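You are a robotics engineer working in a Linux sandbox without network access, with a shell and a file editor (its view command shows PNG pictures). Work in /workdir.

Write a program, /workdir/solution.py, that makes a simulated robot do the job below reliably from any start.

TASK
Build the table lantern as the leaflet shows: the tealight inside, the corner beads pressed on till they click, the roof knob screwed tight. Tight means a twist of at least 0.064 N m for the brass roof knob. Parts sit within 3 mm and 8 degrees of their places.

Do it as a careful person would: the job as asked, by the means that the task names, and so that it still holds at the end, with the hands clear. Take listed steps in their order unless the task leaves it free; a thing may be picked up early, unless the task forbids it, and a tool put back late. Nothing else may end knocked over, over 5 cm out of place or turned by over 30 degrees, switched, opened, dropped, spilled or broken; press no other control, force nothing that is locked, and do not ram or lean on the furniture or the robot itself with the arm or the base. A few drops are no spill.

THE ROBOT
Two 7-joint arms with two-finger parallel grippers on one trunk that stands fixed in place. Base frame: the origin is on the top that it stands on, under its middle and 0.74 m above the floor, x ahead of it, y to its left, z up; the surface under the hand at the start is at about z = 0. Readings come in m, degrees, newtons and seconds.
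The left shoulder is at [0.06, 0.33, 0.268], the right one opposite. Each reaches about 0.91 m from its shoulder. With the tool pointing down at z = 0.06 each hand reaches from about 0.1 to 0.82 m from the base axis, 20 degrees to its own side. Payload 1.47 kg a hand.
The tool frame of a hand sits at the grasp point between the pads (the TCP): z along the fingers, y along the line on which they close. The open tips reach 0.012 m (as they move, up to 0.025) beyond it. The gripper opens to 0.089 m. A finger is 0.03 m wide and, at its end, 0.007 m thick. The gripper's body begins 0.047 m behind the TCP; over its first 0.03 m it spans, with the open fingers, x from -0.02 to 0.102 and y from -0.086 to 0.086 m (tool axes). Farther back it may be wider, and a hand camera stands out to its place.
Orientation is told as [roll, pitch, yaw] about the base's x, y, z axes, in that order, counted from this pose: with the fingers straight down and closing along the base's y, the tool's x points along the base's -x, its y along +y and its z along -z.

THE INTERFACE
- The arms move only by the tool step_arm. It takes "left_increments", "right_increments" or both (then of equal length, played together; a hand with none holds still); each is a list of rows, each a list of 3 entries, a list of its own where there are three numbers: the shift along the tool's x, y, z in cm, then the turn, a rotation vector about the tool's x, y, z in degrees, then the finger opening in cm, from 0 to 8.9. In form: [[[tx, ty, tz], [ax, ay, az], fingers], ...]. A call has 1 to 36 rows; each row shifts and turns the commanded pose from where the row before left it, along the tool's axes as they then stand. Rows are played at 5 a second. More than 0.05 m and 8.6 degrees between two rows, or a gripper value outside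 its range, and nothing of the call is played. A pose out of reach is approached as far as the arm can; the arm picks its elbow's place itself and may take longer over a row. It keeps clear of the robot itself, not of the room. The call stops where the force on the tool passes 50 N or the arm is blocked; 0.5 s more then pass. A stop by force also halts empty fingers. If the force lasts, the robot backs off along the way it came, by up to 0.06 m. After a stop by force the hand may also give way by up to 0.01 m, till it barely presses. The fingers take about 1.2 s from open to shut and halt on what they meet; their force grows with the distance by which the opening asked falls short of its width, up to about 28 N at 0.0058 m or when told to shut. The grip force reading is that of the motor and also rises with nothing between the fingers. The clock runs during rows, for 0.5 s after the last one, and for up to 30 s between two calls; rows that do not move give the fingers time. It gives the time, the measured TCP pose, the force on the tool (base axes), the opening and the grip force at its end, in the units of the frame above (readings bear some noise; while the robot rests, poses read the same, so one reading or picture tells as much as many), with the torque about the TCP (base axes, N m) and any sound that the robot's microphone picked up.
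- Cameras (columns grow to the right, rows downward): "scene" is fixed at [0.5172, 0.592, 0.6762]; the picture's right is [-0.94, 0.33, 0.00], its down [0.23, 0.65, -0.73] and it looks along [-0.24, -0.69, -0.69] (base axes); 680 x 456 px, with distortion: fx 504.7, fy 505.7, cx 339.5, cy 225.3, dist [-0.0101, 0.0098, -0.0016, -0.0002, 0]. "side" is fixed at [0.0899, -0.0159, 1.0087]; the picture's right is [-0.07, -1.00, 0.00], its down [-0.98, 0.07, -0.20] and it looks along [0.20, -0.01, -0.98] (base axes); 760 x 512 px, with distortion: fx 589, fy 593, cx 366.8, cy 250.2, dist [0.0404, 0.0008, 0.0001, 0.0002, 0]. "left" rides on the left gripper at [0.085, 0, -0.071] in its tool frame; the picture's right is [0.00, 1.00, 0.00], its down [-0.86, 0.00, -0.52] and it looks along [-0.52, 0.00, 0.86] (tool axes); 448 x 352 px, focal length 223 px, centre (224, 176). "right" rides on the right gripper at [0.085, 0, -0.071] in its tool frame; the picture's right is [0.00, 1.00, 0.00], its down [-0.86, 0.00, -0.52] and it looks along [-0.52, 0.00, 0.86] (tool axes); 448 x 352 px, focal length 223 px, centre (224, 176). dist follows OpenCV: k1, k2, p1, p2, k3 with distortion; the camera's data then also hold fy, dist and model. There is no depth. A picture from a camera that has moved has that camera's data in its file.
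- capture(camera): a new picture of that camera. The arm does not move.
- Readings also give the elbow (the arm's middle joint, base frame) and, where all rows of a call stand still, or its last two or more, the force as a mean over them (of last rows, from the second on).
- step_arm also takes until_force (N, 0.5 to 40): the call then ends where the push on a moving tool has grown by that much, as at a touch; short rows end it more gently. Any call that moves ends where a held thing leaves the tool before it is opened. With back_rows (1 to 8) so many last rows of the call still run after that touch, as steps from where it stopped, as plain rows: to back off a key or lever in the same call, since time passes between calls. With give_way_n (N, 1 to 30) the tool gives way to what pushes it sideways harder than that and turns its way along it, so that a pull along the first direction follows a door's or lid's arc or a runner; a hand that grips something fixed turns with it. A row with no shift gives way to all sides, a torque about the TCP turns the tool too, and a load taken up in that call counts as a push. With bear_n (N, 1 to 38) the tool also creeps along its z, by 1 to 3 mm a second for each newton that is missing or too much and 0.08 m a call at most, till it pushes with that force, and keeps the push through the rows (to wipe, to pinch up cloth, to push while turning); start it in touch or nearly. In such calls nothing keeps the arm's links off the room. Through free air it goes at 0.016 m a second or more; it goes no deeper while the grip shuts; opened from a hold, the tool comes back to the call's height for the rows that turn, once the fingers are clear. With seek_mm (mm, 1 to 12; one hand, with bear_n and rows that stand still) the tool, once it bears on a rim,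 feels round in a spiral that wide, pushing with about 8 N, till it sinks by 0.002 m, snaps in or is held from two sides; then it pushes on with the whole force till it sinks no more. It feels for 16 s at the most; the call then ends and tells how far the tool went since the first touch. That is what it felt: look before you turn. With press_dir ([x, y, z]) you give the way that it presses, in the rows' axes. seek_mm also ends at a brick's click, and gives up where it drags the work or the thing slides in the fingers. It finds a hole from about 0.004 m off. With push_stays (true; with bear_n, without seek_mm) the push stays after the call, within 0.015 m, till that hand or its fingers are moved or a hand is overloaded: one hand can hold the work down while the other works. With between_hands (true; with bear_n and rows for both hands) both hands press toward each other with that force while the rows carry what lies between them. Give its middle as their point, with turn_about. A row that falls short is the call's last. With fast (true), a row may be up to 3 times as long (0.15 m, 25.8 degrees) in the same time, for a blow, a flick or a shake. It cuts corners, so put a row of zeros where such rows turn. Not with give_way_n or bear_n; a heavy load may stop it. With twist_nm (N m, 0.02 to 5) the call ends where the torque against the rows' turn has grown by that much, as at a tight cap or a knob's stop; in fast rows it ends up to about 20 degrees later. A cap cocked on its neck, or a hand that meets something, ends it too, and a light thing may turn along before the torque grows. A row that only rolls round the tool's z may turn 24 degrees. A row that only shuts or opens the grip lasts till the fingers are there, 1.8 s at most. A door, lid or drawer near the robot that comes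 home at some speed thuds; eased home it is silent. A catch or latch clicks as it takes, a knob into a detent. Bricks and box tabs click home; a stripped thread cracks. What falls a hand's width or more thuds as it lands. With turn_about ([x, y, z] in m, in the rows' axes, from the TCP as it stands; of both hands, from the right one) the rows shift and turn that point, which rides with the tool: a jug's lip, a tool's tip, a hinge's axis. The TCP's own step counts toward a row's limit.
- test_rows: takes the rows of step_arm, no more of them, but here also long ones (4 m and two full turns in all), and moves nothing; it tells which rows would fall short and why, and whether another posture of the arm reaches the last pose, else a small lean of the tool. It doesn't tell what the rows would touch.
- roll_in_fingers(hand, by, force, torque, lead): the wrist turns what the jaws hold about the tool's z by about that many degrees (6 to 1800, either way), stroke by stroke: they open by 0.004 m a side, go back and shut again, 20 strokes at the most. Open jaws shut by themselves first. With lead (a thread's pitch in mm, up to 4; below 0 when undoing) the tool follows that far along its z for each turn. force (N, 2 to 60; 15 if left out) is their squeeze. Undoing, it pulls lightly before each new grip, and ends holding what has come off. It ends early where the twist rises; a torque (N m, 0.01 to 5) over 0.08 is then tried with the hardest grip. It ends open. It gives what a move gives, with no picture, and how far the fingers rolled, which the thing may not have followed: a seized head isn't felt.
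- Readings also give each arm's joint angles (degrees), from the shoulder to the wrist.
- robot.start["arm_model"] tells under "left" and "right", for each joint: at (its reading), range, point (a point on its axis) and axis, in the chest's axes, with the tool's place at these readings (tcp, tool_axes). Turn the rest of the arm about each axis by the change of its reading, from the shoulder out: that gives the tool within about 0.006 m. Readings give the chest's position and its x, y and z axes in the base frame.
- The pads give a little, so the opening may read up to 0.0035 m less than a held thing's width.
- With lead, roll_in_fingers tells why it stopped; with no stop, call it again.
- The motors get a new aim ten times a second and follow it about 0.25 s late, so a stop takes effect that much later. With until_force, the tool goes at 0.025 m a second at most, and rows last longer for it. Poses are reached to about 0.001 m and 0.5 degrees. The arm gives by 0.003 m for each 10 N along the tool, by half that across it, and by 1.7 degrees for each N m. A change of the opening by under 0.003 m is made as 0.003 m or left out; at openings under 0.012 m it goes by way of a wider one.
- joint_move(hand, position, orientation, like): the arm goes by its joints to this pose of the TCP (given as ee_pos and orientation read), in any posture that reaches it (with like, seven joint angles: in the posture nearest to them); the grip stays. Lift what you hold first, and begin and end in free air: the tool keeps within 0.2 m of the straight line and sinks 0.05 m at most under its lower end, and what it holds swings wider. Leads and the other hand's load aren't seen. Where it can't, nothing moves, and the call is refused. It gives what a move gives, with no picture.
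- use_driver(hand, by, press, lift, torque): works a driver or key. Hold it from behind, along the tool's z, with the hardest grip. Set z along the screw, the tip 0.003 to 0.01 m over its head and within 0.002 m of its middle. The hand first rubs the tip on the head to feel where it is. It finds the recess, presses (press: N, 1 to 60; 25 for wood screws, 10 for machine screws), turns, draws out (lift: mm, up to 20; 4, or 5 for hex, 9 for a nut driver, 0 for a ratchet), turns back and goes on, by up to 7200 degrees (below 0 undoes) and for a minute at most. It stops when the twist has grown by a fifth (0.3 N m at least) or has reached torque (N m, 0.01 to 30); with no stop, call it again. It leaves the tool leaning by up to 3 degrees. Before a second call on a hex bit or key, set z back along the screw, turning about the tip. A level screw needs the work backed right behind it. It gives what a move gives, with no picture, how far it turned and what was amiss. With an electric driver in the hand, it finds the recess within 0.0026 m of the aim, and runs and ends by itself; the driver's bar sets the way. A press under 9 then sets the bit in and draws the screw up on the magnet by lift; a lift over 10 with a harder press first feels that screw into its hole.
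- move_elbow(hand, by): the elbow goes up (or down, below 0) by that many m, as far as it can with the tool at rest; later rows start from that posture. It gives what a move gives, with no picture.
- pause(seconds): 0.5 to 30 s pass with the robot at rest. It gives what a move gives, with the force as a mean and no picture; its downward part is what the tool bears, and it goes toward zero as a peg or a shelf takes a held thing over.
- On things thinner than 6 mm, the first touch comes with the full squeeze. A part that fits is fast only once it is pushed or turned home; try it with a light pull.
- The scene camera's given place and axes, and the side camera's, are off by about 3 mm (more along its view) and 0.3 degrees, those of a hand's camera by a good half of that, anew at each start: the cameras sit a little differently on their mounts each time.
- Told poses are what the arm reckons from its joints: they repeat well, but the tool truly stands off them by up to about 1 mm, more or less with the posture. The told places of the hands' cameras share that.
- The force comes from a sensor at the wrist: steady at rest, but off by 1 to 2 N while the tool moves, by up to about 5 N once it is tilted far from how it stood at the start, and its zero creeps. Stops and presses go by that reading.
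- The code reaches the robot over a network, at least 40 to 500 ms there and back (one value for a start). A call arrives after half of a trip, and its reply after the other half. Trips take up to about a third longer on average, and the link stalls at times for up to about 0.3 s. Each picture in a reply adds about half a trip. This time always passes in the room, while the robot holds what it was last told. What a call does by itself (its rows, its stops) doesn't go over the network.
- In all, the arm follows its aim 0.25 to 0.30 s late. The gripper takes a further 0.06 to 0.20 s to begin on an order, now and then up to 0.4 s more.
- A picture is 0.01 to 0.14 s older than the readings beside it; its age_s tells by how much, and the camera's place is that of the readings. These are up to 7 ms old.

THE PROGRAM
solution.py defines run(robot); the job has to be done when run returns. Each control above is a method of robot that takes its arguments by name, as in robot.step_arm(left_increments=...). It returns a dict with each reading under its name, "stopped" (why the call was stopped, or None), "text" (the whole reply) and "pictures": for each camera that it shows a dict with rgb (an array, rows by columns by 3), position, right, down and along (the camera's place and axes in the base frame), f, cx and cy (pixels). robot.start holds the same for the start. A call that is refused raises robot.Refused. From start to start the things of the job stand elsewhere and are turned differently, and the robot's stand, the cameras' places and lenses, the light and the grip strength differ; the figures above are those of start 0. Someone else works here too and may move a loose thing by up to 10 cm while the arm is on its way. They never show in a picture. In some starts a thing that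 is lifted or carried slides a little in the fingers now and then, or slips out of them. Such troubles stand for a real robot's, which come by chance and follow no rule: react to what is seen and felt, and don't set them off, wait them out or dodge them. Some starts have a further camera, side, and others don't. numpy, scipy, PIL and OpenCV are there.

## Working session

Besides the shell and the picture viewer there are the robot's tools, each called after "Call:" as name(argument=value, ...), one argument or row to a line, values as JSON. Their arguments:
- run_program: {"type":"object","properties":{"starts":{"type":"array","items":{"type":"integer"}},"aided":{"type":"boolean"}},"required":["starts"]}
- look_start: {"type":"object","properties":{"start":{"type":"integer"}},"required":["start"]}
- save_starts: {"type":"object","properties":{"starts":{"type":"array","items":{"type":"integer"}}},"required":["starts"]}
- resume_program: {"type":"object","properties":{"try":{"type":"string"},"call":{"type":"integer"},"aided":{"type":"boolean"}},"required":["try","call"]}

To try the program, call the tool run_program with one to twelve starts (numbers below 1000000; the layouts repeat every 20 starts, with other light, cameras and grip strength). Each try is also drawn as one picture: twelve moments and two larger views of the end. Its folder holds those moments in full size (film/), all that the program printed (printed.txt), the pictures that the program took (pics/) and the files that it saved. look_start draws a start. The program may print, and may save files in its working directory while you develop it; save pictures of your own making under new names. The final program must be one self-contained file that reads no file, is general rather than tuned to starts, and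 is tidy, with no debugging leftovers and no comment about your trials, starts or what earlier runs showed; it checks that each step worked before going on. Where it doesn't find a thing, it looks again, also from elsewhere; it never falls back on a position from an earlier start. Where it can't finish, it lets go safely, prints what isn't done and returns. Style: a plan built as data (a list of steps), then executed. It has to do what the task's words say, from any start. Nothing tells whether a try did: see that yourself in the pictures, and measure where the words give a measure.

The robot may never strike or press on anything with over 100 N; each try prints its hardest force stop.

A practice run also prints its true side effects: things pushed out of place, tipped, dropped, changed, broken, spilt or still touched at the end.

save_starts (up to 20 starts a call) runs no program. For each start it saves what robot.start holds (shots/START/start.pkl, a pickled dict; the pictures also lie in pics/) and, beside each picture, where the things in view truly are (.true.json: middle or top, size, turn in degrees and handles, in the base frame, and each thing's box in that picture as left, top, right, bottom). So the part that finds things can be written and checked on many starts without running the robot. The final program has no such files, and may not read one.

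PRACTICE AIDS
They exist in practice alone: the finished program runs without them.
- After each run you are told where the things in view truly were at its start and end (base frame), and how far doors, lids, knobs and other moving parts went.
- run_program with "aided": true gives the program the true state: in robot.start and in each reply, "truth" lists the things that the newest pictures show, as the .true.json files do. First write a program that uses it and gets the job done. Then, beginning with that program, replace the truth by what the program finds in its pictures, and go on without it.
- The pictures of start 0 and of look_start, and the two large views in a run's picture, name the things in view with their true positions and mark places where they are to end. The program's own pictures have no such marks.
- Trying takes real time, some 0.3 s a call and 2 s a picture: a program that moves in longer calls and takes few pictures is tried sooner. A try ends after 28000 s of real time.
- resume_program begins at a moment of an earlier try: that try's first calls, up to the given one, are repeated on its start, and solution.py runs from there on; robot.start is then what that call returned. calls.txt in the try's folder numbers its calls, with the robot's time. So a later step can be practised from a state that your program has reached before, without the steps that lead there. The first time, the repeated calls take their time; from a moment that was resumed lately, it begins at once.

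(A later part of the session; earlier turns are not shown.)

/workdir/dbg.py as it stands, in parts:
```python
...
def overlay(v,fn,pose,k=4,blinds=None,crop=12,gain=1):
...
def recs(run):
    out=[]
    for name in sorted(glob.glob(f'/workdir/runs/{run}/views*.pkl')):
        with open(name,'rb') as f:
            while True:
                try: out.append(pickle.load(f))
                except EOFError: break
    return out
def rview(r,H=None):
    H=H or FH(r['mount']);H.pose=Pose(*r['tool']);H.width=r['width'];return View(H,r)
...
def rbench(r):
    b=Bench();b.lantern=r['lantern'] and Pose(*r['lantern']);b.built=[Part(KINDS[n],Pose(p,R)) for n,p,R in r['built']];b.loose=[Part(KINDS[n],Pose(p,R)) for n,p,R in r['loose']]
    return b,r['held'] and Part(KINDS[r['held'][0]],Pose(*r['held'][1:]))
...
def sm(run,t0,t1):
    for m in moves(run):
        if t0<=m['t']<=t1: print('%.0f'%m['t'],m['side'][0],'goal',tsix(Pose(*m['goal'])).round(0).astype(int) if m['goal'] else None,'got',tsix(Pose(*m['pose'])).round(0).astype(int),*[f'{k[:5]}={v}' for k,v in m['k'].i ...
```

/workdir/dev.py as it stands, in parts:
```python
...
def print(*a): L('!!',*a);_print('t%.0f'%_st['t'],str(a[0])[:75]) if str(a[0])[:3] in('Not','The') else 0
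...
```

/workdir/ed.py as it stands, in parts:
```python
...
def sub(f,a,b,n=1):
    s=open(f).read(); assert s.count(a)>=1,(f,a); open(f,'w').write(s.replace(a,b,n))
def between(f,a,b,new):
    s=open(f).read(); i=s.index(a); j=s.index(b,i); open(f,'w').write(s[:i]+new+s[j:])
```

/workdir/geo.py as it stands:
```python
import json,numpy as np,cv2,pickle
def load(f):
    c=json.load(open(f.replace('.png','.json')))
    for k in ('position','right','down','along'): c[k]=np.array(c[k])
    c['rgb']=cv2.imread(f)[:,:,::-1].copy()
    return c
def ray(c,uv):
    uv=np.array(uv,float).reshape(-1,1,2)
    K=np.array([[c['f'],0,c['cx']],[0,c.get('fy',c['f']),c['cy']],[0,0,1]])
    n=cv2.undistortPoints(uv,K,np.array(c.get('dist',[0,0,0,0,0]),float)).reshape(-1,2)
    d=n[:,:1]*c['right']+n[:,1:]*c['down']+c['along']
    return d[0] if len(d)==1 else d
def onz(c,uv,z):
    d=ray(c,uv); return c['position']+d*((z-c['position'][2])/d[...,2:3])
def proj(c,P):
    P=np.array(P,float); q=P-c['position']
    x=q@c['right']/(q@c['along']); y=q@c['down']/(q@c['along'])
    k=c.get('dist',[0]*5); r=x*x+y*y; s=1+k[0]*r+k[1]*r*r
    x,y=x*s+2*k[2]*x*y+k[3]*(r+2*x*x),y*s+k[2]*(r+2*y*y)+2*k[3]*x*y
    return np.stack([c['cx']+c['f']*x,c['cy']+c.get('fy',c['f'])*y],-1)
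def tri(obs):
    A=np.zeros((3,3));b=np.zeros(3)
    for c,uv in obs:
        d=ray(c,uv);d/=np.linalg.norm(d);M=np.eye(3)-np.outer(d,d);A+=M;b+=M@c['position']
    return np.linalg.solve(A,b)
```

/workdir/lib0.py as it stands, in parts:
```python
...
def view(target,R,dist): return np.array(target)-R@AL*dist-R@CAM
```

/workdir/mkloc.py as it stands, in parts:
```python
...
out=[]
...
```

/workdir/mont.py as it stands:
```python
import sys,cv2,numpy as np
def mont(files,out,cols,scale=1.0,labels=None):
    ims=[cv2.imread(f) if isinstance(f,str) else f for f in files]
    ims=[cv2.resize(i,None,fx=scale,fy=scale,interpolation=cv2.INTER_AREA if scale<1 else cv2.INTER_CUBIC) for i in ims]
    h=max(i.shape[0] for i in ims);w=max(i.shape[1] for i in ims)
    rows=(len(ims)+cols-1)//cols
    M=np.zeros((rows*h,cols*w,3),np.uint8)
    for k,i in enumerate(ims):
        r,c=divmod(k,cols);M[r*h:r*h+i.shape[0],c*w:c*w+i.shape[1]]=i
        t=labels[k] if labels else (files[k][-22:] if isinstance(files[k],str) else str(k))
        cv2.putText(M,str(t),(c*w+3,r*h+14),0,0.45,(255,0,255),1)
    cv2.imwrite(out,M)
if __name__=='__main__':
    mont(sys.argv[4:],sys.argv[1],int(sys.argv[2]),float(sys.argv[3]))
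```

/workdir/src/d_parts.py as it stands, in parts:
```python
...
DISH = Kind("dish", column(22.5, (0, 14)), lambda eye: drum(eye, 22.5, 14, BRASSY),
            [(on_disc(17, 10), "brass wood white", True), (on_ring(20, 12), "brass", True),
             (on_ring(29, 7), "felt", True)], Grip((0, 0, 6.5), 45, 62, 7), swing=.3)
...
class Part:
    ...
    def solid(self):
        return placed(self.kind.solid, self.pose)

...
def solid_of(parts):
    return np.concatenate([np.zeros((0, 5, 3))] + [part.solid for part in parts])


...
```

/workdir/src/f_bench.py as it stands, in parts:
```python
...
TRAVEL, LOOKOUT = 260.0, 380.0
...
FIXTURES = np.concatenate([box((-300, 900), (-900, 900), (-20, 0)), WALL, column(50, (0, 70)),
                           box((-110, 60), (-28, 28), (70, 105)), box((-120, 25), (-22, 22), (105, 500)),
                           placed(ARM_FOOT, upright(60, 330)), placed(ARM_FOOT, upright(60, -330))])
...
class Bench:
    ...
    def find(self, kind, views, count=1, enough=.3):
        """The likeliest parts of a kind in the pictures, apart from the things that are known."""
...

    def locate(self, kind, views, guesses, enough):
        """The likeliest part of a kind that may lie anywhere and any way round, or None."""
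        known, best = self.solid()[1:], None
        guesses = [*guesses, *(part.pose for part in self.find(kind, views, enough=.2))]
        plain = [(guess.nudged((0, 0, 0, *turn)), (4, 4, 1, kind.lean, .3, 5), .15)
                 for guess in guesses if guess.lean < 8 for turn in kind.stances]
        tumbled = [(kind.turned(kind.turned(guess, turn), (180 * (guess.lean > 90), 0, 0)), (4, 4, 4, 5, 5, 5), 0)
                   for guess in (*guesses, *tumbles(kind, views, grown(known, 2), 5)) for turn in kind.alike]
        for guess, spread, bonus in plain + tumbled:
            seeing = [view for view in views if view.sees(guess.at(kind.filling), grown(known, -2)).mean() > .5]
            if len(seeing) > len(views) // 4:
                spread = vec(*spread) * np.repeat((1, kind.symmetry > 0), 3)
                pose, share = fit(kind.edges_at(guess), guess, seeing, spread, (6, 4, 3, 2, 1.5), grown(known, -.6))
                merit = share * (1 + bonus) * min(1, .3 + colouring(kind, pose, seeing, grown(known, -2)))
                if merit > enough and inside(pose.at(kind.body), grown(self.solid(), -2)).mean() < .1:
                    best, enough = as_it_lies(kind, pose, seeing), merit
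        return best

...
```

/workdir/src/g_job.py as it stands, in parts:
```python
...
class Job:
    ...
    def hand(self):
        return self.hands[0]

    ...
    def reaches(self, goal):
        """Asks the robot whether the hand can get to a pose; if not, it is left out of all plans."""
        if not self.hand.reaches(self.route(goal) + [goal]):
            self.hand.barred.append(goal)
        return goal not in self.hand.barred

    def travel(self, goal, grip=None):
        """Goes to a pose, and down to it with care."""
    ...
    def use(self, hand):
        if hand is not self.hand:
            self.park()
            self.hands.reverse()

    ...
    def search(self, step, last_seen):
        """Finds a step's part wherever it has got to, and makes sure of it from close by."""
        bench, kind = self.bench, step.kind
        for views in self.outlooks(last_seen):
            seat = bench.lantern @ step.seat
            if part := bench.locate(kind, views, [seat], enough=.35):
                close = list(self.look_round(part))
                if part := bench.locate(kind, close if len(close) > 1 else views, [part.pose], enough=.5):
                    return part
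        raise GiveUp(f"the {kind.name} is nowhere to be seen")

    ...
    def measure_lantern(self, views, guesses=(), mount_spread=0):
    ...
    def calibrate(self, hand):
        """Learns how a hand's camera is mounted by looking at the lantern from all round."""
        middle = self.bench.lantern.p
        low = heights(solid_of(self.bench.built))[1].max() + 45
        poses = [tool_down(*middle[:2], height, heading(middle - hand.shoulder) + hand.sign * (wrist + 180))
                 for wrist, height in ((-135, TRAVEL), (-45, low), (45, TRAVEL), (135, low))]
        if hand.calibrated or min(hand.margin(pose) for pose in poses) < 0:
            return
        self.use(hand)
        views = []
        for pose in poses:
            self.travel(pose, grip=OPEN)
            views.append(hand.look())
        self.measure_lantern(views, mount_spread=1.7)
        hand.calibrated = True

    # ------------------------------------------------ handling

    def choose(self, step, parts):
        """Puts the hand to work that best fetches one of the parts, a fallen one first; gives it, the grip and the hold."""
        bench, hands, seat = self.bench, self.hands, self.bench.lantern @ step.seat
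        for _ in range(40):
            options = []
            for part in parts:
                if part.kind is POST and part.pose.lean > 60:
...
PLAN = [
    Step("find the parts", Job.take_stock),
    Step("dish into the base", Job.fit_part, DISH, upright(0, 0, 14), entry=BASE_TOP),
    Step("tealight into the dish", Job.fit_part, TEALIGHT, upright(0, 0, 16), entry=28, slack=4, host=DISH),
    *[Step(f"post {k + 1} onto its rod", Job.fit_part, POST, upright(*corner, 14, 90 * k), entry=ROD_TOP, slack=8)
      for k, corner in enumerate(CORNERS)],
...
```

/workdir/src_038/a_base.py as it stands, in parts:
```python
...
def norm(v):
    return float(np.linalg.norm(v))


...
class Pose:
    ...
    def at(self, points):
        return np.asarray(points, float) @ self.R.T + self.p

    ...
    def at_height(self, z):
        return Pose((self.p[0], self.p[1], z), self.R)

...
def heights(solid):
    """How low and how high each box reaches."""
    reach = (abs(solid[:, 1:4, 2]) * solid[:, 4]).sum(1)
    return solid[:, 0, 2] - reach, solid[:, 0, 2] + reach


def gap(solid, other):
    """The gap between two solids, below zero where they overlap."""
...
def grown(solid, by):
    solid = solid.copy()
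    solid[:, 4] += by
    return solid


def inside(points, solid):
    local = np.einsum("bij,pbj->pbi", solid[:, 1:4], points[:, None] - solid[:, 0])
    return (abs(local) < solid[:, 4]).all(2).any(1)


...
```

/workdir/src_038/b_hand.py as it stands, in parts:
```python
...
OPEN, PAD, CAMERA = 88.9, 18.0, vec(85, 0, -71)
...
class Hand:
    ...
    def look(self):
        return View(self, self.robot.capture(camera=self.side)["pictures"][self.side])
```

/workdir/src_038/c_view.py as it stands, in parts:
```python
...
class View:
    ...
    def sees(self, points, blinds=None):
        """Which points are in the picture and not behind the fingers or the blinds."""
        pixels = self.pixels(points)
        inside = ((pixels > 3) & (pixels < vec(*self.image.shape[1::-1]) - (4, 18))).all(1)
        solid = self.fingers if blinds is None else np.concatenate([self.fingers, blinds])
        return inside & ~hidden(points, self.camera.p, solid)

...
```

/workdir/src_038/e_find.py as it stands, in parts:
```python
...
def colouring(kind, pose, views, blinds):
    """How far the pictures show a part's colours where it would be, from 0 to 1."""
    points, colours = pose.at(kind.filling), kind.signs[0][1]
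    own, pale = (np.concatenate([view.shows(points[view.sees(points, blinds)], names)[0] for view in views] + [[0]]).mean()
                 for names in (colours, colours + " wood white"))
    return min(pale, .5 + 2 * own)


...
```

```bash
cd /workdir && cat dbg.py dev.py x4.py mkx.sh mk.sh q.sh qq.sh ed.py; cat t43.py; ls runs | tail -14; ls runs/038_start61
```

```text
import glob,types,pickle,time
for f in sorted(glob.glob('/workdir/src/[a-g]_*.py')): exec(open(f).read())
from geo import load
from mont import mont
np.set_printoptions(precision=2,suppress=True,linewidth=170)
class FH:
    def __init__(s,mount=None): s.mount=np.zeros(6) if mount is None else np.array(mount,float);s.balance=np.ones(3)
def mkview(c,hand,width=88.9):
    if isinstance(c,str): c=load(c)
    hand.pose=Pose(1000*np.array(c['position']),np.array([c['right'],c['down'],c['along']]).T)@CAMERA_IN_TOOL.inverse();hand.width=width
    return View(hand,c)
def overlay(v,fn,pose,k=4,blinds=None,crop=12,gain=1):
    im=cv2.resize(np.clip(v.image[:,:,::-1]*gain,0,255).astype(np.uint8),None,fx=k,fy=k,interpolation=cv2.INTER_CUBIC)
    E=placed(fn(pose.inverse().at(v.camera.p)),pose);P0=v.pixels(E[:,0]);E=E[v.sees(E[:,0],blinds)]
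    if not len(E): return im[:50,:50]
    q,n,ok=v.match(E,1.5);ok=ok>8;P=v.pixels(E[:,0])
    for a,b,o in zip(P,q,ok): cv2.circle(im,tuple(np.round((a+.5)*k-.5).astype(int).tolist()),1,(255,0,0) if o and norm(a-b)<.7 else (0,0,255),-1)
    if crop is None: return im
    a=np.maximum((P.min(0)-crop)*k,0).astype(int);b=((P.max(0)+crop)*k).astype(int)
    return im[a[1]:b[1],a[0]:b[0]]
def six(p): return np.r_[p.p,turn_of(rz(-p.yaw)@p.R)[:2],wrap(p.yaw)]
def recs(run):
    out=[]
    for name in sorted(glob.glob(f'/workdir/runs/{run}/views*.pkl')):
        with open(name,'rb') as f:
            while True:
                try: out.append(pickle.load(f))
                except EOFError: break
    return out
def rview(r,H=None):
    H=H or FH(r['mount']);H.pose=Pose(*r['tool']);H.width=r['width'];return View(H,r)
def sheet(R,cols=4,scale=1,idx=None):
    idx=range(len(R)) if idx is None else idx
    mont([R[i]['rgb'][:,:,::-1].copy() for i in idx],'v/a.png',cols,scale,[f"{i} {R[i]['tag']}" for i in idx])
CAMERA_IN_TOOL = Pose((85, 0, -71), np.array([[0, -.8556, -.5176], [1, 0, 0], [0, -.5176, .8556]]))
KINDS={k.name:k for k in (BASE,DISH,TEALIGHT,POST,RED,YELLOW,GREEN,BLUE,FRAME,BEAD,ROOF,KNOB,RACK,LEAFLET)}
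def rbench(r):
    b=Bench();b.lantern=r['lantern'] and Pose(*r['lantern']);b.built=[Part(KINDS[n],Pose(p,R)) for n,p,R in r['built']];b.loose=[Part(KINDS[n],Pose(p,R)) for n,p,R in r['loose']]
    return b,r['held'] and Part(KINDS[r['held'][0]],Pose(*r['held'][1:]))
def crop(r,x0,y0,x1,y1,k=3): return cv2.resize(r['rgb'][y0:y1,x0:x1,::-1].copy(),None,fx=k,fy=k,interpolation=cv2.INTER_CUBIC)
def rjob(r,mount=None):
    j=Job.__new__(Job);v=rview(r,FH(mount) if mount is not None else None);j.hands=[v.hand];j.bench,j.held=rbench(r);return j,v
_fit0=fit;SH=[]
def fit(*a,**k):
    r=_fit0(*a,**k);SH.append((r[1],r[0]));return r
def best(): return max(SH,key=lambda a:a[0])
def moves(run):
    out=[]
    with open(glob.glob(f'/workdir/runs/{run}/moves.pkl')[0],'rb') as f:
        while True:
            try: out.append(pickle.load(f))
            except EOFError: return out
def tsix(p): return np.r_[p.p,turn_of(rz(-p.yaw)@p.R@TOOL_DOWN)[:2],wrap(p.yaw)]
def showmoves(run,t0,t1):
    for m in moves(run):
        if t0<=m['t']<=t1: print('%.0f'%m['t'],m['side'][0],'goal',tsix(Pose(*m['goal'])).round(1) if m['goal'] else None,'got',tsix(Pose(*m['pose'])).round(1),m['k'],(m['stopped'] or '')[:30],'F',m['F'],'w %.1f'%m['w'],'q',np.round(m['q']).astype(int),m['elb'].round())
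def sm(run,t0,t1):
    for m in moves(run):
        if t0<=m['t']<=t1: print('%.0f'%m['t'],m['side'][0],'goal',tsix(Pose(*m['goal'])).round(0).astype(int) if m['goal'] else None,'got',tsix(Pose(*m['pose'])).round(0).astype(int),*[f'{k[:5]}={v}' for k,v in m['k'].items() if v is not None],'STOP' if m['stopped'] else '','F',m['F'],'w %.0f'%m['w'],'q7 %.0f'%m['q'][6])


# ======== development logging (not part of the final program)
import pickle,time as _time
np.set_printoptions(precision=2,suppress=True,linewidth=200)
_log=open('log.txt','w');_st={'t':0,'n':0,'job':None,'step':''};_print=print
def L(*a): _print('%5.0f'%_st['t'],*a,file=_log,flush=True)
def print(*a): L('!!',*a);_print('t%.0f'%_st['t'],str(a[0])[:75]) if str(a[0])[:3] in('Not','The') else 0
def six(p): return np.r_[p.p,turn_of(rz(-p.yaw)@p.R)[:2],wrap(p.yaw)]
def sixt(p): return np.r_[p.p,turn_of(p.R)]
_read=Hand.read
def read(self,r):
    _read(self,r);_st['t']=r.get('t',0)
    x=[l for l in r['text'].split('\n') if not l.startswith(('left','right','chest','t:','stops so far')) and l.strip()]
    x=' | '.join(x).replace("the force on the tool changed by as much as was asked; the commanded pose now lies on the row's line, as far along as the tool got",'TOUCH')
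    if x and 'TOUCH' not in x[-8:]: L('   text',x[:330])
    if self.elbow[2]<330: L('   LOW ELBOW',self.side,self.elbow)
Hand.read=read
def look(self):
    r=self.robot.capture(camera=self.side);pic=r['pictures'][self.side];job=_st['job']
    rec=dict(pic,side=self.side,tool=(self.pose.p,self.pose.R),width=self.width,mount=self.mount,tag=_st['step'][:14],truth=r.get('truth'),t=_st['t'],
      held=job.held and (job.held.kind.name,job.held.pose.p,job.held.pose.R),lantern=job.bench.lantern and (job.bench.lantern.p,job.bench.lantern.R),
      built=[(p.kind.name,p.pose.p,p.pose.R) for p in job.bench.built],loose=[(p.kind.name,p.pose.p,p.pose.R) for p in job.bench.loose])
    with open('views%02d.pkl'%(_st['n']//60),'ab') as f: pickle.dump(rec,f)
    L('  look',_st['n'],self.side[0],self.pose.p.round(),'yaw %.0f tilt %.0f'%(wrap(self.pose.yaw),tilt_of(self.pose)),'q7 %.0f/%.0f'%(self.joints[6],self.wrist(self.pose)),'elb %.0f'%self.elbow[2],'w %.1f'%self.width);_st['n']+=1
    return View(self,pic)
Hand.look=look
_fit=fit;_shares=[]
def fit(*a,**k):
    r=_fit(*a,**k);_shares.append(r[1]);return r
def _wrap(cls,name,after):
    f=getattr(cls,name)
    def g(self,*a,**k):
        _shares.clear();before=after(self,None,None,*a,**k);r='FAIL'
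        try: r=f(self,*a,**k);return r
        finally: after(self,before if before is not None else 0,r,*a,**k)
    setattr(cls,name,g)
def sh(): return 'share %.2f (first %.2f)'%(max(_shares),_shares[0]) if _shares else ''
def a_measure(s,b,r,part,view,**k):
    if b is None: return part.pose
    L('    part',part.kind.name,six(b.inverse()@part.pose)[[0,1,5]],sh(),r or '')
def a_lantern(s,b,r,*a,**k):
    if b is None: return s.bench.lantern
    L('    lantern',six(s.bench.lantern),sh(),s.hand.mount if k else '',r or '')
def a_held(s,b,r,*a,**k):
    if b is None: return s.held.pose
    P=Pose((0,0,18));L('    held',sixt(P.inverse()@s.held.pose@b.inverse()@P),sh(),r or '')
def a_lower(s,b,r,goal,*a,**k):
    if b is None: return 1
    L('    lower',r if r=='FAIL' else round(r,1),'off',(s.hand.pose.p-goal.p)[:2],'F',s.hand.reply[s.hand.side+'_force'],a,'stop' if s.hand.reply['stopped'] else 'free')
def a_find(s,b,r,kind,*a,**k):
    if b is None: return 1
    L('    find',kind.name,r if r=='FAIL' else [six(p.pose)[[0,1,5]].round().tolist() for p in r])
def a_line(s,b,r,step,goal):
    if b is None: return 1
    if r!='FAIL': L('    host shift',(s.bench.lantern@step.seat).inverse().at((r@s.held.pose).p),sh() and _shares[-1])
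_wrap(Job,'measure',a_measure);_wrap(Job,'measure_lantern',a_lantern);_wrap(Job,'measure_held',a_held);_wrap(Job,'lower',a_lower);_wrap(Bench,'find',a_find);_wrap(Job,'line_up',a_line)
for _s in PLAN:
    def _a(job,step,f=_s.action):
        _st['job'],_st['step']=job,step.name;L('==',step.name);return f(job,step)
    _s.action=_a
_reaches=Hand.reaches
def reaches(self,way):
    r=_reaches(self,way)
    if not r: L('    barred',self.side,way[-1].p.round(),'yaw %.0f tilt %.0f'%(wrap(way[-1].yaw),tilt_of(way[-1])))
    return r
Hand.reaches=reaches
def lie(p): return p if p is None or isinstance(p,str) else '%s c%s lean %.0f z%s y%s %s'%(p.kind.name,p.pose.at(p.kind.middle).round(1),p.pose.lean,p.pose.R[:,2],p.pose.R[:,1],'' if p.hole is None else 'hole tilt %.0f az %.0f'%(np.degrees(np.arccos(-p.hole[2])),heading(p.hole)))
def a_locate(s,b,r,kind,views,*a,**k):
    if b is None: return _time.process_time()
    L('    locate',len(views),lie(r),sh(),'cpu %.1f'%(_time.process_time()-b))
def a_choose(s,b,r,step,parts):
    if b is None: return _time.process_time()
    L('    choose',r if r=='FAIL' else (s.hand.side[0],lie(r[0]),'tilt %.0f/%.0f w%.0f'%(tilt_of(r[0].pose@r[2]),tilt_of(r[2]),r[1].width)),'cpu %.1f'%(_time.process_time()-b))
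def a_down(s,b,r,spot):
    if b is None: return 1
    L('    set_down',six(spot),r or '')
_wrap(Bench,'locate',a_locate);_wrap(Job,'choose',a_choose);_wrap(Job,'set_down',a_down)
def a_seat(s,b,r):
    if b is None: return 1
    L('    seat',np.array(_shares),r or '')
def a_room(s,b,r,step,parts):
    if b is None: return s.bench.lantern
    L('    room',six(b),'->',six(s.bench.lantern),r or '')
_wrap(Job,'check_seat',a_seat);_wrap(Job,'make_room',a_room)
_do=Hand.do
def do(self,c,**k):
    r=_do(self,c,**k);L('    do',c,self.pose.p,'w %.1f'%self.width);return r
Hand.do=do
_move=Hand.move
def move(self,*a,**k):
    a0=self.aim;w0=self.width
    r=_move(self,*a,**k)
    with open('moves.pkl','ab') as f: pickle.dump(dict(t=_st['t'],side=self.side,a0=(a0.p,a0.R),goal=a and (a[-1].p,a[-1].R),pose=(self.pose.p,self.pose.R),stopped=r,k=k,F=self.reply[self.side+'_force'],T=self.reply[self.side+'_ft_torque'],w=self.width,G=self.reply[self.side+'_grip_force'],q=self.joints,elb=self.elbow,held=_st['job'].held and _st['job'].held.kind.name),f)
    if k.get('shift')==4: L('    stroke',a0.p[2].round(1),self.pose.p,'STOP' if r else '',self.reply[self.side+'_force'])
    if 'bear_n' in k: L('    bear',k['bear_n'],self.pose.p,'yaw %.1f'%self.pose.yaw,'twist',self.twist,self.reply[self.side+'_force'])
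    return r
Hand.move=move
_route=Job.route
def route(self,goal):
    t=_time.process_time();r=_route(self,goal);_st['route']=_st.get('route',0)+_time.process_time()-t;return r
Job.route=route
_run=run
def run(robot):
    t0=_time.time()
    try: _run(robot)
    except Exception as e:
        import traceback;L(traceback.format_exc());_print('CRASH',repr(e)[:200],traceback.extract_tb(e.__traceback__)[-1][1:3]);raise SystemExit(1)
    finally: L('real %.0f s cpu %.0f route %.0f'%(_time.time()-t0,_time.process_time(),_st.get('route',0)))

# ======== practice only: let go of parts on the way, to exercise the recovery
class Dropper:
    def __init__(s,robot): s.r=robot;s.start=robot.start;s.Refused=robot.Refused;s.armed=None;s.now=False
    def __getattr__(s,n): return getattr(s.r,n)
    def step_arm(s,**k):
        if not s.now: return s.r.step_arm(**k)
        s.now=False;job=_st['job'];key=job.hand.side+'_increments';rows=k[key]
        n=int(RNG.integers(0,max(1,len(rows)-1)));rows=[list(r) for r in rows[:n+2]]
        for r in rows[n:]: r[2]=min(8.89,(job.held.grip.width+9)/10)
        s.r.step_arm(**{key:rows});r=s.r.step_arm(**{key:[[[0,0,0],[0,0,0],0]]*4})
        L('DROP',job.held.kind.name,s.armed,'row',n,np.round(1000*np.array(r[job.hand.side+'_ee_pos'])));s.armed=None
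        return dict(r,stopped='injected')
_move2=Hand.move
def move(self,*way,**k):
    job=_st['job'];rb=self.robot
    if job and job.held and rb.armed and way:
        d=way[-1].p-self.aim.p
        rb.now=(rb.armed=='lift' and d[2]>30) or (rb.armed=='carry' and norm(d[:2])>50) or (rb.armed=='hover' and d[2]<-3 and norm((way[-1].p-job.bench.lantern.p)[:2])<120)
    return _move2(self,*way,**k)
Hand.move=move
def truth_line(robot,kind):
    T=robot.capture(camera='scene').get('truth') or []
    L('TRUTH',[(x['name'],np.round(1000*np.array(x['centre'])).tolist(),x.get('tilt',0)) for x in T if kind.name.split()[0] in x['name']])
def _run(robot):
    global RNG
    RNG=np.random.default_rng(int(robot.start['pictures']['left']['rgb'].sum())+SEED)
    mode=MODES[int(RNG.integers(len(MODES)))];robot=Dropper(robot);L('MODE',mode);out=[]
    job,failures=Job(robot),(Trouble,robot.Refused)
    for step in PLAN:
        tag=step.name.split()[0];tag='panel' if step.kind and step.kind.motif else tag
        if tag in('find','hands') or tag in mode or tag.upper() in mode:
            robot.armed=RNG.choice(PHASES) if tag.upper() in mode else None
            t0=_st['t']
            try: ok=attempt(job,step,failures)
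            except Exception:
                import traceback;L('!! CRASH',traceback.format_exc());ok=False
            if tag.upper() in mode or not ok: L('RESULT',step.name,'OK' if ok else 'FAILED','%.0f s'%(_st['t']-t0));out.append(tag[:2]+'+-'[not ok])
            robot.armed=None
            if not ok:
                attempt(job,replace(step,name='let go',action=Job.leave_off),failures)
                if tag in('find','frame','roof'): break
    _print(' '.join(out))
#!/bin/bash
# mkx.sh 'MODES' 'PHASES' SEED
cd /workdir; cat src/[a-g]_*.py dev.py x4.py > solution.py; echo "MODES,PHASES,SEED=$1,$2,$3" >> solution.py; python -c "exec(open('solution.py').read().replace(\"open('log.txt','w')\",'None'))"
#!/bin/bash
cd /workdir; if [ "$1" = final ]; then cat src/[a-g]_*.py > solution.py; else cat src/[a-g]_*.py dev.py > solution.py; fi; python -c "exec(open('solution.py').read().replace(\"open('log.txt','w')\",'None'))"
#!/bin/bash
# q.sh RUN START t0 t1 : terse log
awk -v a=$3 -v b=$4 '$1>=a && $1<=b' runs/$1_start$2/log.txt | grep -v "N$\| find \|host shift\|LOW ELB\|do move_el\| == " | sed 's/the force on the tool changed.*/TOUCH/; s/; the commanded pose.*//; s/  */ /g; s/(first [0-9.]*)//; s/ cpu.*//; s/ look \([0-9]*\) .*/ #\1/; s/!! [^:]*:/!!/; s/\[ /[/g; s/share /s/' | tr -d "'(," | awk '{ if ($2 ~ /^#/) printf "%s ", $2; else print $0}' | cut -c1-${5:-190}
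#!/bin/bash
# qq.sh RUN START t0 t1 : very terse
./q.sh $1 $2 $3 $4 | grep -v "lantern \[\| part \|seat \[\|held \[" | sed 's/#[0-9]* //g; s/ y\[[^]]*\]//; s/ panel//; s/ off .*//; s/text stops so far[^|]*| //; s/\(\.[0-9]\)[0-9] /\1 /g'
A,B,C,D,E_,F,G=['/workdir/src/%s.py'%n for n in 'a_base b_hand c_view d_parts e_find f_bench g_job'.split()]
def sub(f,a,b,n=1):
    s=open(f).read(); assert s.count(a)>=1,(f,a); open(f,'w').write(s.replace(a,b,n))
def between(f,a,b,new):
    s=open(f).read(); i=s.index(a); j=s.index(b,i); open(f,'w').write(s[:i]+new+s[j:])
from t38 import *
want=sys.argv[3].split(',');ims=[];lab=[]
for c,step,k,R,b,T in cases(*sys.argv[1:3]):
    if c['run'][9:]+':'+c['t'] not in want: continue
    t=1000*vec(*T[0]['centre']);print(c['run'],c['t'],t,T[0].get('tilt'))
    for idx,g in ((c['far'],None),(c['close'],1)):
        if not idx or (g and not p): continue
        SH.clear();V=views(R,idx);p=b.locate(k,V,[p.pose if g else b.lantern@step.seat],.5 if g else .35)
        print('  ',' '.join('%.2f/c%.2f/d%.0f/l%.0f/i%.2f'%(s,colouring(k,P,V,grown(b.solid()[1:],-2)),norm(P.at(k.middle)-t),P.lean,inside(P.at(k.body),grown(b.solid(),-2)).mean()) for s,P in sorted(SH,key=lambda a:-a[0])[:4]))
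        for v in sorted(V,key=lambda v:norm(v.pixels(t)-v.middle))[:2]:
            im=v.image[:,:,::-1].astype(np.uint8).copy();e=evidence(k,v,grown(b.solid()[1:],2));im[e>.5]=im[e>.5]//2+(120,0,0);cv2.circle(im,tuple(v.pixels(t).astype(int).tolist()),4,(0,0,255));ims.append(im);lab.append(c['run'][9:]+':'+c['t'])
mont(ims,'v/a.png',4,.85,lab)
037_start5
037_start6
038_start52
038_start61
038_start62
038_start63
038_start64
038_start65
038_start66
038_start67
038_start68
038_start69
038_start70
038_start71
calls.txt
film
film.png
log.txt
moves.pkl
pics
printed.txt
solution.py
views00.pkl
```

```bash
cd /workdir && ./q.sh 038 61 100 400 | cut -c1-220 | head -70
```

```text
#9  101 part dish [1.05 -1.12 0. ] s0.90  
#10  107 part dish [-0.19 -0.27 0. ] s0.90  
#11  124 held [-0.23 -0.06 -0.02 0. 0.03 0. ] s0.85  
 124 lantern [330.48 35.68 0.07 -0.21 0.11 -10.24] s0.93  
 126 !! the dish has left the fingers
#12 #13 #14 #15  178 lantern [330.53 36.08 -0.06 -0.02 0.01 -10.05] s0.92  [0.39 -0.5 -2.79 0.17 0.01 0. ] 
#16 #17  194 locate 2 dish c[140.4 -97.5 191. ] lean 0 z[0. 0. 1.] y[-0. 1. 0.] s0.83 
#18 #19 #20 #21  223 locate 4 None s0.38 
#22 #23 #24 #25 #26  264 locate 5 None s0.77 
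#27 #28 #29 #30 #31  305 locate 5 dish c[443.2 -445.1 106.8] lean 0 z[0. 0. 1.] y[-0. 1. 0.] s0.73 
#32 #33 #34 #35  346 locate 4 None s0.33 
#36 #37 #38 #39 #40  385 locate 5 None s0.86 
 385 !! the dish is nowhere to be seen
 385 !! dish into the base; tealight into the dish; post 1 onto its rod; post 2 onto its rod; post 3 onto its rod; post 4 onto its rod; blue panel between its posts; green panel between its 
 398 real 268 s
```

```bash
cd /workdir && cat > t46.py <<'EOF'
from dbg import *
R=recs('038_start61')
def views(idx):
    H={};out=[]
    for i in idx:
        r=R[i];out.append(rview(r))
    return out
ims=[]
for idx in ([16,17],[22,23,24,25,26]):
    b,_=rbench(R[idx[-1]]);V=views(idx);k=DISH
    seat=b.lantern@PLAN[1].seat;print('seat',seat.p)
    SH.clear();p=b.locate(k,V,[seat],.35);print(p and p.pose.p)
    for s,P in sorted(SH,key=lambda a:-a[0])[:6]:
        print('%.2f/c%.2f/d%.0f/l%.0f/i%.2f'%(s,colouring(k,P,V,grown(b.solid()[1:],-2)),norm(P.p-seat.p),P.lean,inside(P.at(k.body),grown(b.solid(),-2)).mean()),P.p)
    for v in V[:2]: ims.append(overlay(v,k.edges_anywhere,seat,2,crop=None))
mont(ims,'v/a.png',2,.7,['']*4)
EOF
OMP_NUM_THREADS=1 python t46.py; python -c "
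from dbg import *
sm('038_start64',170,240)"
```

```text
seat [330.53  36.08  13.94]
[140.41 -97.51 184.03]
0.83/c0.99/d6/l0/i0.50 [330.84  35.55   8.19]
0.70/c0.99/d2/l0/i0.25 [331.17  34.42  13.41]
0.40/c0.99/d288/l0/i0.00 [140.41 -97.51 184.03]
0.38/c0.98/d267/l0/i0.00 [140.79 -34.13 188.25]
0.35/c0.99/d274/l0/i0.00 [149.55 -84.85 180.99]
0.33/c0.92/d331/l0/i0.00 [528.65 300.31   0.  ]
seat [330.53  36.08  13.94]
None
0.77/c1.00/d5/l0/i0.50 [329.26  36.86   9.54]
0.66/c1.00/d2/l0/i0.25 [328.34  35.18  13.54]
0.35/c1.00/d349/l0/i0.00 [ 33.71 -88.22 150.19]
0.33/c1.00/d354/l0/i0.00 [ 13.88 -79.22 122.21]
0.33/c0.98/d350/l0/i0.00 [ 25.39 -81.63 138.3 ]
0.28/c1.00/d357/l0/i0.00 [  4.81 -77.12 107.67]
173 r goal [469  -4 110   0   0  92] got [469  -4 110   0   0  92] until=4.0  F [0.4, -0.1, -0.2] w 36 q7 108
175 r goal None got [469  -4 110   0   0  92] grip=0  F [0.4, 0.0, -0.1] w 20 q7 108
177 r goal [469  -4 135   0   0  92] got [469  -4 136   0   0  92] until=20  F [0.1, 0.3, -0.5] w 20 q7 109
178 r goal [469  -4 252   0   0  92] got [469  -4 252   0   0  92]  F [0.0, 0.6, -0.4] w 20 q7 115
179 r goal [469  -4 252   0   0  92] got [469  -4 252   0   0  92]  F [0.3, 0.3, -0.2] w 20 q7 115
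182 r goal [ 299 -251  252    0    0 -175] got [ 363 -178  252    0    0  179] STOP F [0.2, 0.6, -0.1] w 0 q7 58
183 r goal None got [ 363 -178  252    0    0  179] grip=14.0  F [0.6, 0.2, -0.2] w 14 q7 58
184 r goal [ 363 -178  260    0    0  179] got [ 363 -178  260    0    0  179] until=25  F [0.6, 0.5, -0.4] w 14 q7 58
184 r goal [ 363 -178  260    0    0  179] got [ 363 -178  260    0    0  179]  F [0.4, 0.6, -0.3] w 14 q7 58
189 r goal [ 140 -640  380    0    0 -160] got [ 140 -640  378    0    0 -160]  F [0.3, 0.3, 0.0] w 14 q7 -23
193 r goal [ 140 -640  380    0    0 -160] got [ 139 -641  380    0    0 -160]  F [0.4, 0.8, -0.3] w 14 q7 -90
193 r goal [ 140 -640  380    0    0 -160] got [ 140 -641  380    0    0 -160]  F [0.5, 0.5, -0.3] w 14 q7 -89
194 l goal [140 640 380   0   0 160] got [140 640 380   0   0 160]  F [0.3, 0.2, -0.1] w 89 q7 -69
201 l goal [ 253 -305  260    0    0  -28] got [ 268 -294  266    0    0  -26] grip=88.9  F [0.3, 0.1, 0.2] w 89 q7 -132
202 l goal [ 253 -305  260    0    0  -28] got [ 268 -293  266    0    0  -26] grip=88.9  F [0.2, 0.0, -0.1] w 89 q7 -132
203 l goal None got [ 268 -293  266    0    0  -26] grip=88.9  F [0.2, 0.1, 0.0] w 89 q7 -132
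204 l goal [ 268 -293  266    0    0  -26] got [ 268 -293  266    0    0  -26] until=25  F [0.1, 0.1, -0.1] w 89 q7 -132
205 l goal [ 268 -293  266    0    0  -26] got [ 268 -293  266    0    0  -26]  F [0.3, 0.2, 0.0] w 89 q7 -132
206 l goal [ 253 -305  260    0    0  -28] got [ 268 -293  266    0    0  -26] grip=88.9  F [0.2, 0.1, 0.0] w 89 q7 -132
206 l goal [ 253 -305  260    0    0  -28] got [ 268 -293  266    0    0  -26] grip=88.9  F [0.1, 0.2, 0.0] w 89 q7 -132
207 l goal None got [ 268 -293  266    0    0  -26] grip=88.9  F [0.0, 0.1, 0.0] w 89 q7 -132
208 l goal [ 268 -293  266    0    0  -26] got [ 268 -293  266    0    0  -26] until=25  F [0.1, 0.2, 0.0] w 89 q7 -132
209 l goal [ 268 -293  266    0    0  -26] got [ 268 -293  266    0    0  -26]  F [0.3, 0.2, -0.1] w 89 q7 -132
210 l goal [ 253 -305  260    0    0  -28] got [ 268 -293  266    0    0  -26] grip=88.9  F [0.3, 0.1, 0.0] w 89 q7 -132
211 l goal [ 253 -305  260    0    0  -28] got [ 268 -293  266    0    0  -26] grip=88.9  F [0.2, 0.3, 0.1] w 89 q7 -132
212 l goal None got [ 268 -293  266    0    0  -26] grip=88.9  F [0.3, 0.1, 0.0] w 89 q7 -132
212 l goal [ 268 -293  266    0    0  -26] got [ 268 -293  266    0    0  -26] until=25  F [0.1, 0.1, 0.0] w 89 q7 -132
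213 l goal [ 268 -293  266    0    0  -26] got [ 268 -293  266    0    0  -26]  F [0.2, 0.0, 0.0] w 89 q7 -132
214 l goal [ 253 -305  260    0    0  -28] got [ 268 -293  266    0    0  -26] grip=88.9  F [0.2, 0.1, 0.0] w 89 q7 -132
215 l goal [ 253 -305  260    0    0  -28] got [ 268 -293  266    0    0  -26] grip=88.9  F [0.3, 0.0, 0.0] w 89 q7 -132
216 l goal None got [ 268 -293  266    0    0  -26] grip=88.9  F [0.1, 0.2, 0.1] w 89 q7 -132
217 l goal [ 268 -293  266    0    0  -26] got [ 268 -293  266    0    0  -26] until=25  F [0.2, 0.1, 0.0] w 89 q7 -132
218 l goal [ 268 -293  266    0    0  -26] got [ 268 -293  266    0    0  -26]  F [0.2, 0.1, 0.1] w 89 q7 -132
218 l goal [ 253 -305  260    0    0  -28] got [ 268 -293  266    0    0  -26] grip=88.9  F [0.1, 0.1, -0.2] w 89 q7 -132
219 l goal [ 253 -305  260    0    0  -28] got [ 268 -293  266    0    0  -26] grip=88.9  F [0.3, 0.3, 0.1] w 89 q7 -132
220 l goal None got [ 268 -293  266    0    0  -26] grip=88.9  F [0.2, 0.1, 0.0] w 89 q7 -132
221 l goal [ 268 -293  266    0    0  -26] got [ 268 -293  266    0    0  -26] until=25  F [0.2, 0.1, -0.1] w 89 q7 -132
222 l goal [ 268 -293  266    0    0  -26] got [ 268 -293  266    0    0  -26]  F [0.2, 0.1, -0.1] w 89 q7 -132
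223 l goal [ 253 -305  260    0    0  -28] got [ 268 -293  266    0    0  -26] grip=88.9  F [0.1, 0.2, -0.1] w 89 q7 -132
224 l goal [ 253 -305  260    0    0  -28] got [ 268 -293  266    0    0  -26] grip=88.9  F [0.2, 0.0, -0.1] w 89 q7 -132
224 l goal None got [ 268 -293  266    0    0  -26] grip=88.9  F [0.3, 0.0, -0.1] w 89 q7 -132
225 l goal [ 268 -293  266    0    0  -26] got [ 268 -293  266    0    0  -26] until=25  F [0.2, 0.3, -0.1] w 89 q7 -132
226 l goal [ 268 -293  266    0    0  -26] got [ 268 -293  266    0    0  -26]  F [0.3, 0.2, 0.0] w 89 q7 -132
227 l goal [ 253 -305  260    0    0  -28] got [ 268 -293  266    0    0  -26] grip=88.9  F [0.2, 0.1, 0.0] w 89 q7 -132
228 l goal [ 253 -305  260    0    0  -28] got [ 268 -293  266    0    0  -26] grip=88.9  F [0.1, 0.1, -0.1] w 89 q7 -132
229 l goal None got [ 268 -293  266    0    0  -26] grip=88.9  F [0.2, 0.1, 0.0] w 89 q7 -132
229 l goal [ 268 -293  266    0    0  -26] got [ 268 -293  266    0    0  -26] until=25  F [0.2, 0.1, -0.1] w 89 q7 -132
230 l goal [ 268 -293  266    0    0  -26] got [ 268 -293  266    0    0  -26]  F [0.3, 0.3, -0.1] w 89 q7 -132
238 l goal [140 640 380   0   0 160] got [141 641 379   0   0 160]  F [0.3, 0.0, 0.0] w 89 q7 -70
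238 l goal [140 640 380   0   0 160] got [141 640 379   0   0 160]  F [0.3, 0.0, -0.1] w 89 q7 -70
```

View /workdir/v/a.png

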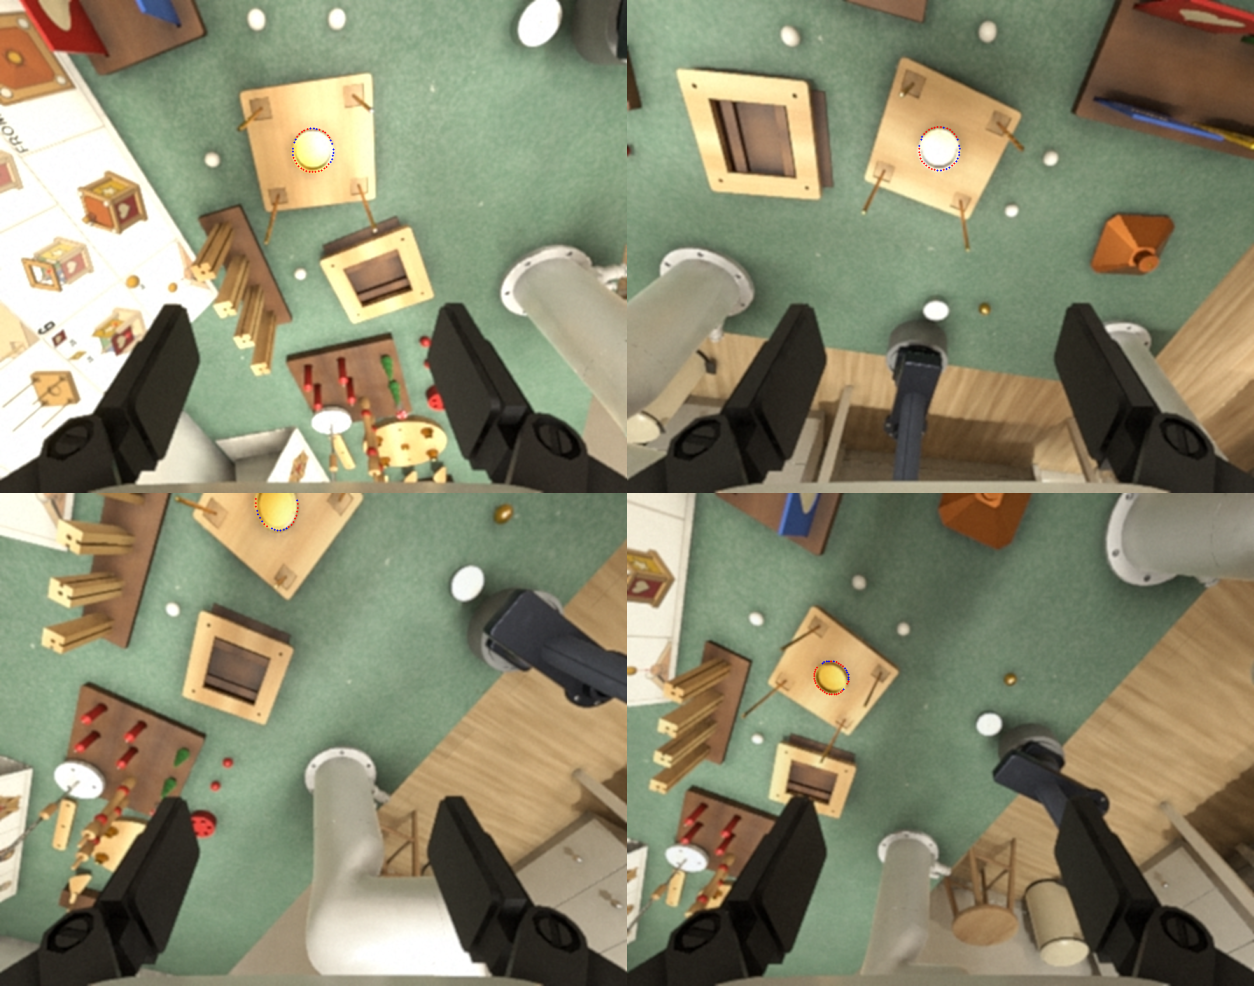

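```bash
cd /workdir && cat > e17.py <<'EOF'
from ed import *
sub(F,'''    def locate(self, kind, views, guesses, enough):
        """The likeliest part of a kind that may lie anywhere and any way round, or None."""
        known, best = self.solid()[1:], None
        guesses = [*guesses, *(part.pose for part in self.find(kind, views, enough=.2))]
''','''    def bears(self, part):
        """Whether a part could rest where it is: neither in mid-air nor sunk into anything."""
        afloat = heights(part.solid)[0].min() > 45 and gap(part.solid, self.solid()[len(FIXTURES):]) > 15
        return not afloat and inside(part.pose.at(part.kind.body), grown(self.solid(), -2)).mean() < .1

    def locate(self, kind, views, enough, seat, *guesses):
        """The likeliest part of a kind that may lie anywhere and any way round, also in its seat, or None."""
        known, best = self.solid()[1:], None
        guesses = [seat, *guesses, *(part.pose for part in self.find(kind, views, enough=.2))]
''')
sub(F,"if view.sees(guess.at(kind.filling), grown(known, -2)).mean() > .5]","if view.sees(guess.at(kind.filling), grown(known, -2)).mean() > .4]")
sub(F,"if merit > enough and inside(pose.at(kind.body), grown(self.solid(), -2)).mean() < .1:","if merit > enough and (norm(pose.p - seat.p) < 3 or self.bears(Part(kind, pose))):")
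sub(G,"bench.locate(kind, views, [seat], enough=.35)","bench.locate(kind, views, .35, seat)")
sub(G,"bench.locate(kind, close if len(close) > 1 else views, [part.pose], enough=.5)","bench.locate(kind, close if len(close) > 1 else views, .5, seat, part.pose)")
between(G,'''        middle = self.bench.lantern.p
        low = heights''','''    # ------------------------------------------------ handling''','''        out = self.bench.lantern.p - hand.shoulder
        low = heights(solid_of(self.bench.built))[1].max() + 45
        radius = np.clip(norm(out[:2]), 230, 600)
        if hand.calibrated or abs(norm(out[:2]) - radius) > 100:
            return
        self.use(hand)
        views = []
        for wrist, height in ((-135, TRAVEL), (-45, low), (45, TRAVEL), (135, low)):
            pose = hand.over(out + hand.shoulder, radius, wrist).at_height(height)
            if self.reaches(pose):
                self.travel(pose, grip=OPEN)
                views.append(hand.look())
        if len(views) > 1:
            self.measure_lantern(views, mount_spread=1.7)
        hand.calibrated = True

''')
EOF
cat t38.py; cat mkloc.py; grep -n "lantern" runs/03[58]_start*/log.txt | grep " \[.*\] .*\[" | awk '{print $1,$5,$6,$7}' | tr -d '[' | awk '{print $1}' | cut -d: -f1 | uniq -c | head -30
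```

```text
from dbg import *
import sys
cache={}
def R_(run):
    if run not in cache: cache.clear();cache[run]=recs(run)
    return cache[run]
def views(R,idx):
    H={};return [rview(R[i],H.setdefault(R[i]['side'],FH(R[i]['mount']))) for i in idx]
def err(p,T):
    if not p: return 'None'
    if not T: return '? %s'%p.pose.at(p.kind.middle).round()
    x=min(T,key=lambda x:norm(1000*vec(*x['centre'])-p.pose.at(p.kind.middle)));t=x.get('tilt',0)
    return 'd%3.0f lean %3.0f/%3.0f'%(norm(1000*vec(*x['centre'])-p.pose.at(p.kind.middle)),p.pose.lean,t)
def cases(runs,pat):
  for run in runs.split(','):
    for c in pickle.load(open(f'loc_{run}.pkl','rb')):
        step=next(s for s in PLAN if s.name==c['step']);k=step.kind
        if not any(p in k.name for p in pat.split(',')): continue
        R=R_(c['run']);b,_=rbench(R[c['far'][0]])
        T=[x for i in c['far']+(c['close'] or []) for x in R[i]['truth'] if k.name.split()[0] in x['name'].split()]
        yield c,step,k,R,b,T
if __name__=='__main__':
  for c,step,k,R,b,T in cases(*sys.argv[1:3]):
        t0=time.time();p=b.locate(k,views(R,c['far']),[b.lantern@step.seat],.35);s=err(p,T)
        if p and c['close']: s+=' | '+err(b.locate(k,views(R,c['close']),[p.pose],.5),T)
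        print(c['run'][:3]+c['run'][9:],c['t'],k.name[:6],len(c['far']),s,flush=True)
# dataset of locate chains: mkloc.py RUN -> loc_RUN.pkl
from dbg import *
import sys,re
out=[]
for d in sorted(glob.glob('runs/%s_*'%sys.argv[1])):
    R=recs(d[5:]);looks=[];step=None;far=None
    for l in open(d+'/log.txt'):
        w=l.split()
        if len(w)<3: continue
        if w[1]=='==': step=' '.join(w[2:])
        if w[1]=='look': looks.append(int(w[2]))
        if w[1]=='locate':
            idx=looks[-int(w[2]):];high=R[idx[0]]['tool'][0][2]>300
            if high: far=dict(run=d[5:],step=step,far=idx,close=None,t=w[0]);out.append(far)
            elif far: far['close']=idx
pickle.dump(out,open('loc_%s.pkl'%sys.argv[1],'wb'));print(len(out))
      2 runs/035_start0/log.txt
      2 runs/035_start1/log.txt
      2 runs/035_start2/log.txt
      2 runs/035_start3/log.txt
      1 runs/035_start4/log.txt
      2 runs/035_start5/log.txt
      2 runs/035_start6/log.txt
      2 runs/035_start7/log.txt
      2 runs/035_start8/log.txt
      2 runs/038_start52/log.txt
      2 runs/038_start61/log.txt
      2 runs/038_start62/log.txt
      2 runs/038_start63/log.txt
      1 runs/038_start64/log.txt
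      2 runs/038_start65/log.txt
      2 runs/038_start66/log.txt
      2 runs/038_start67/log.txt
      2 runs/038_start68/log.txt
      2 runs/038_start69/log.txt
      2 runs/038_start70/log.txt
      2 runs/038_start71/log.txt
```

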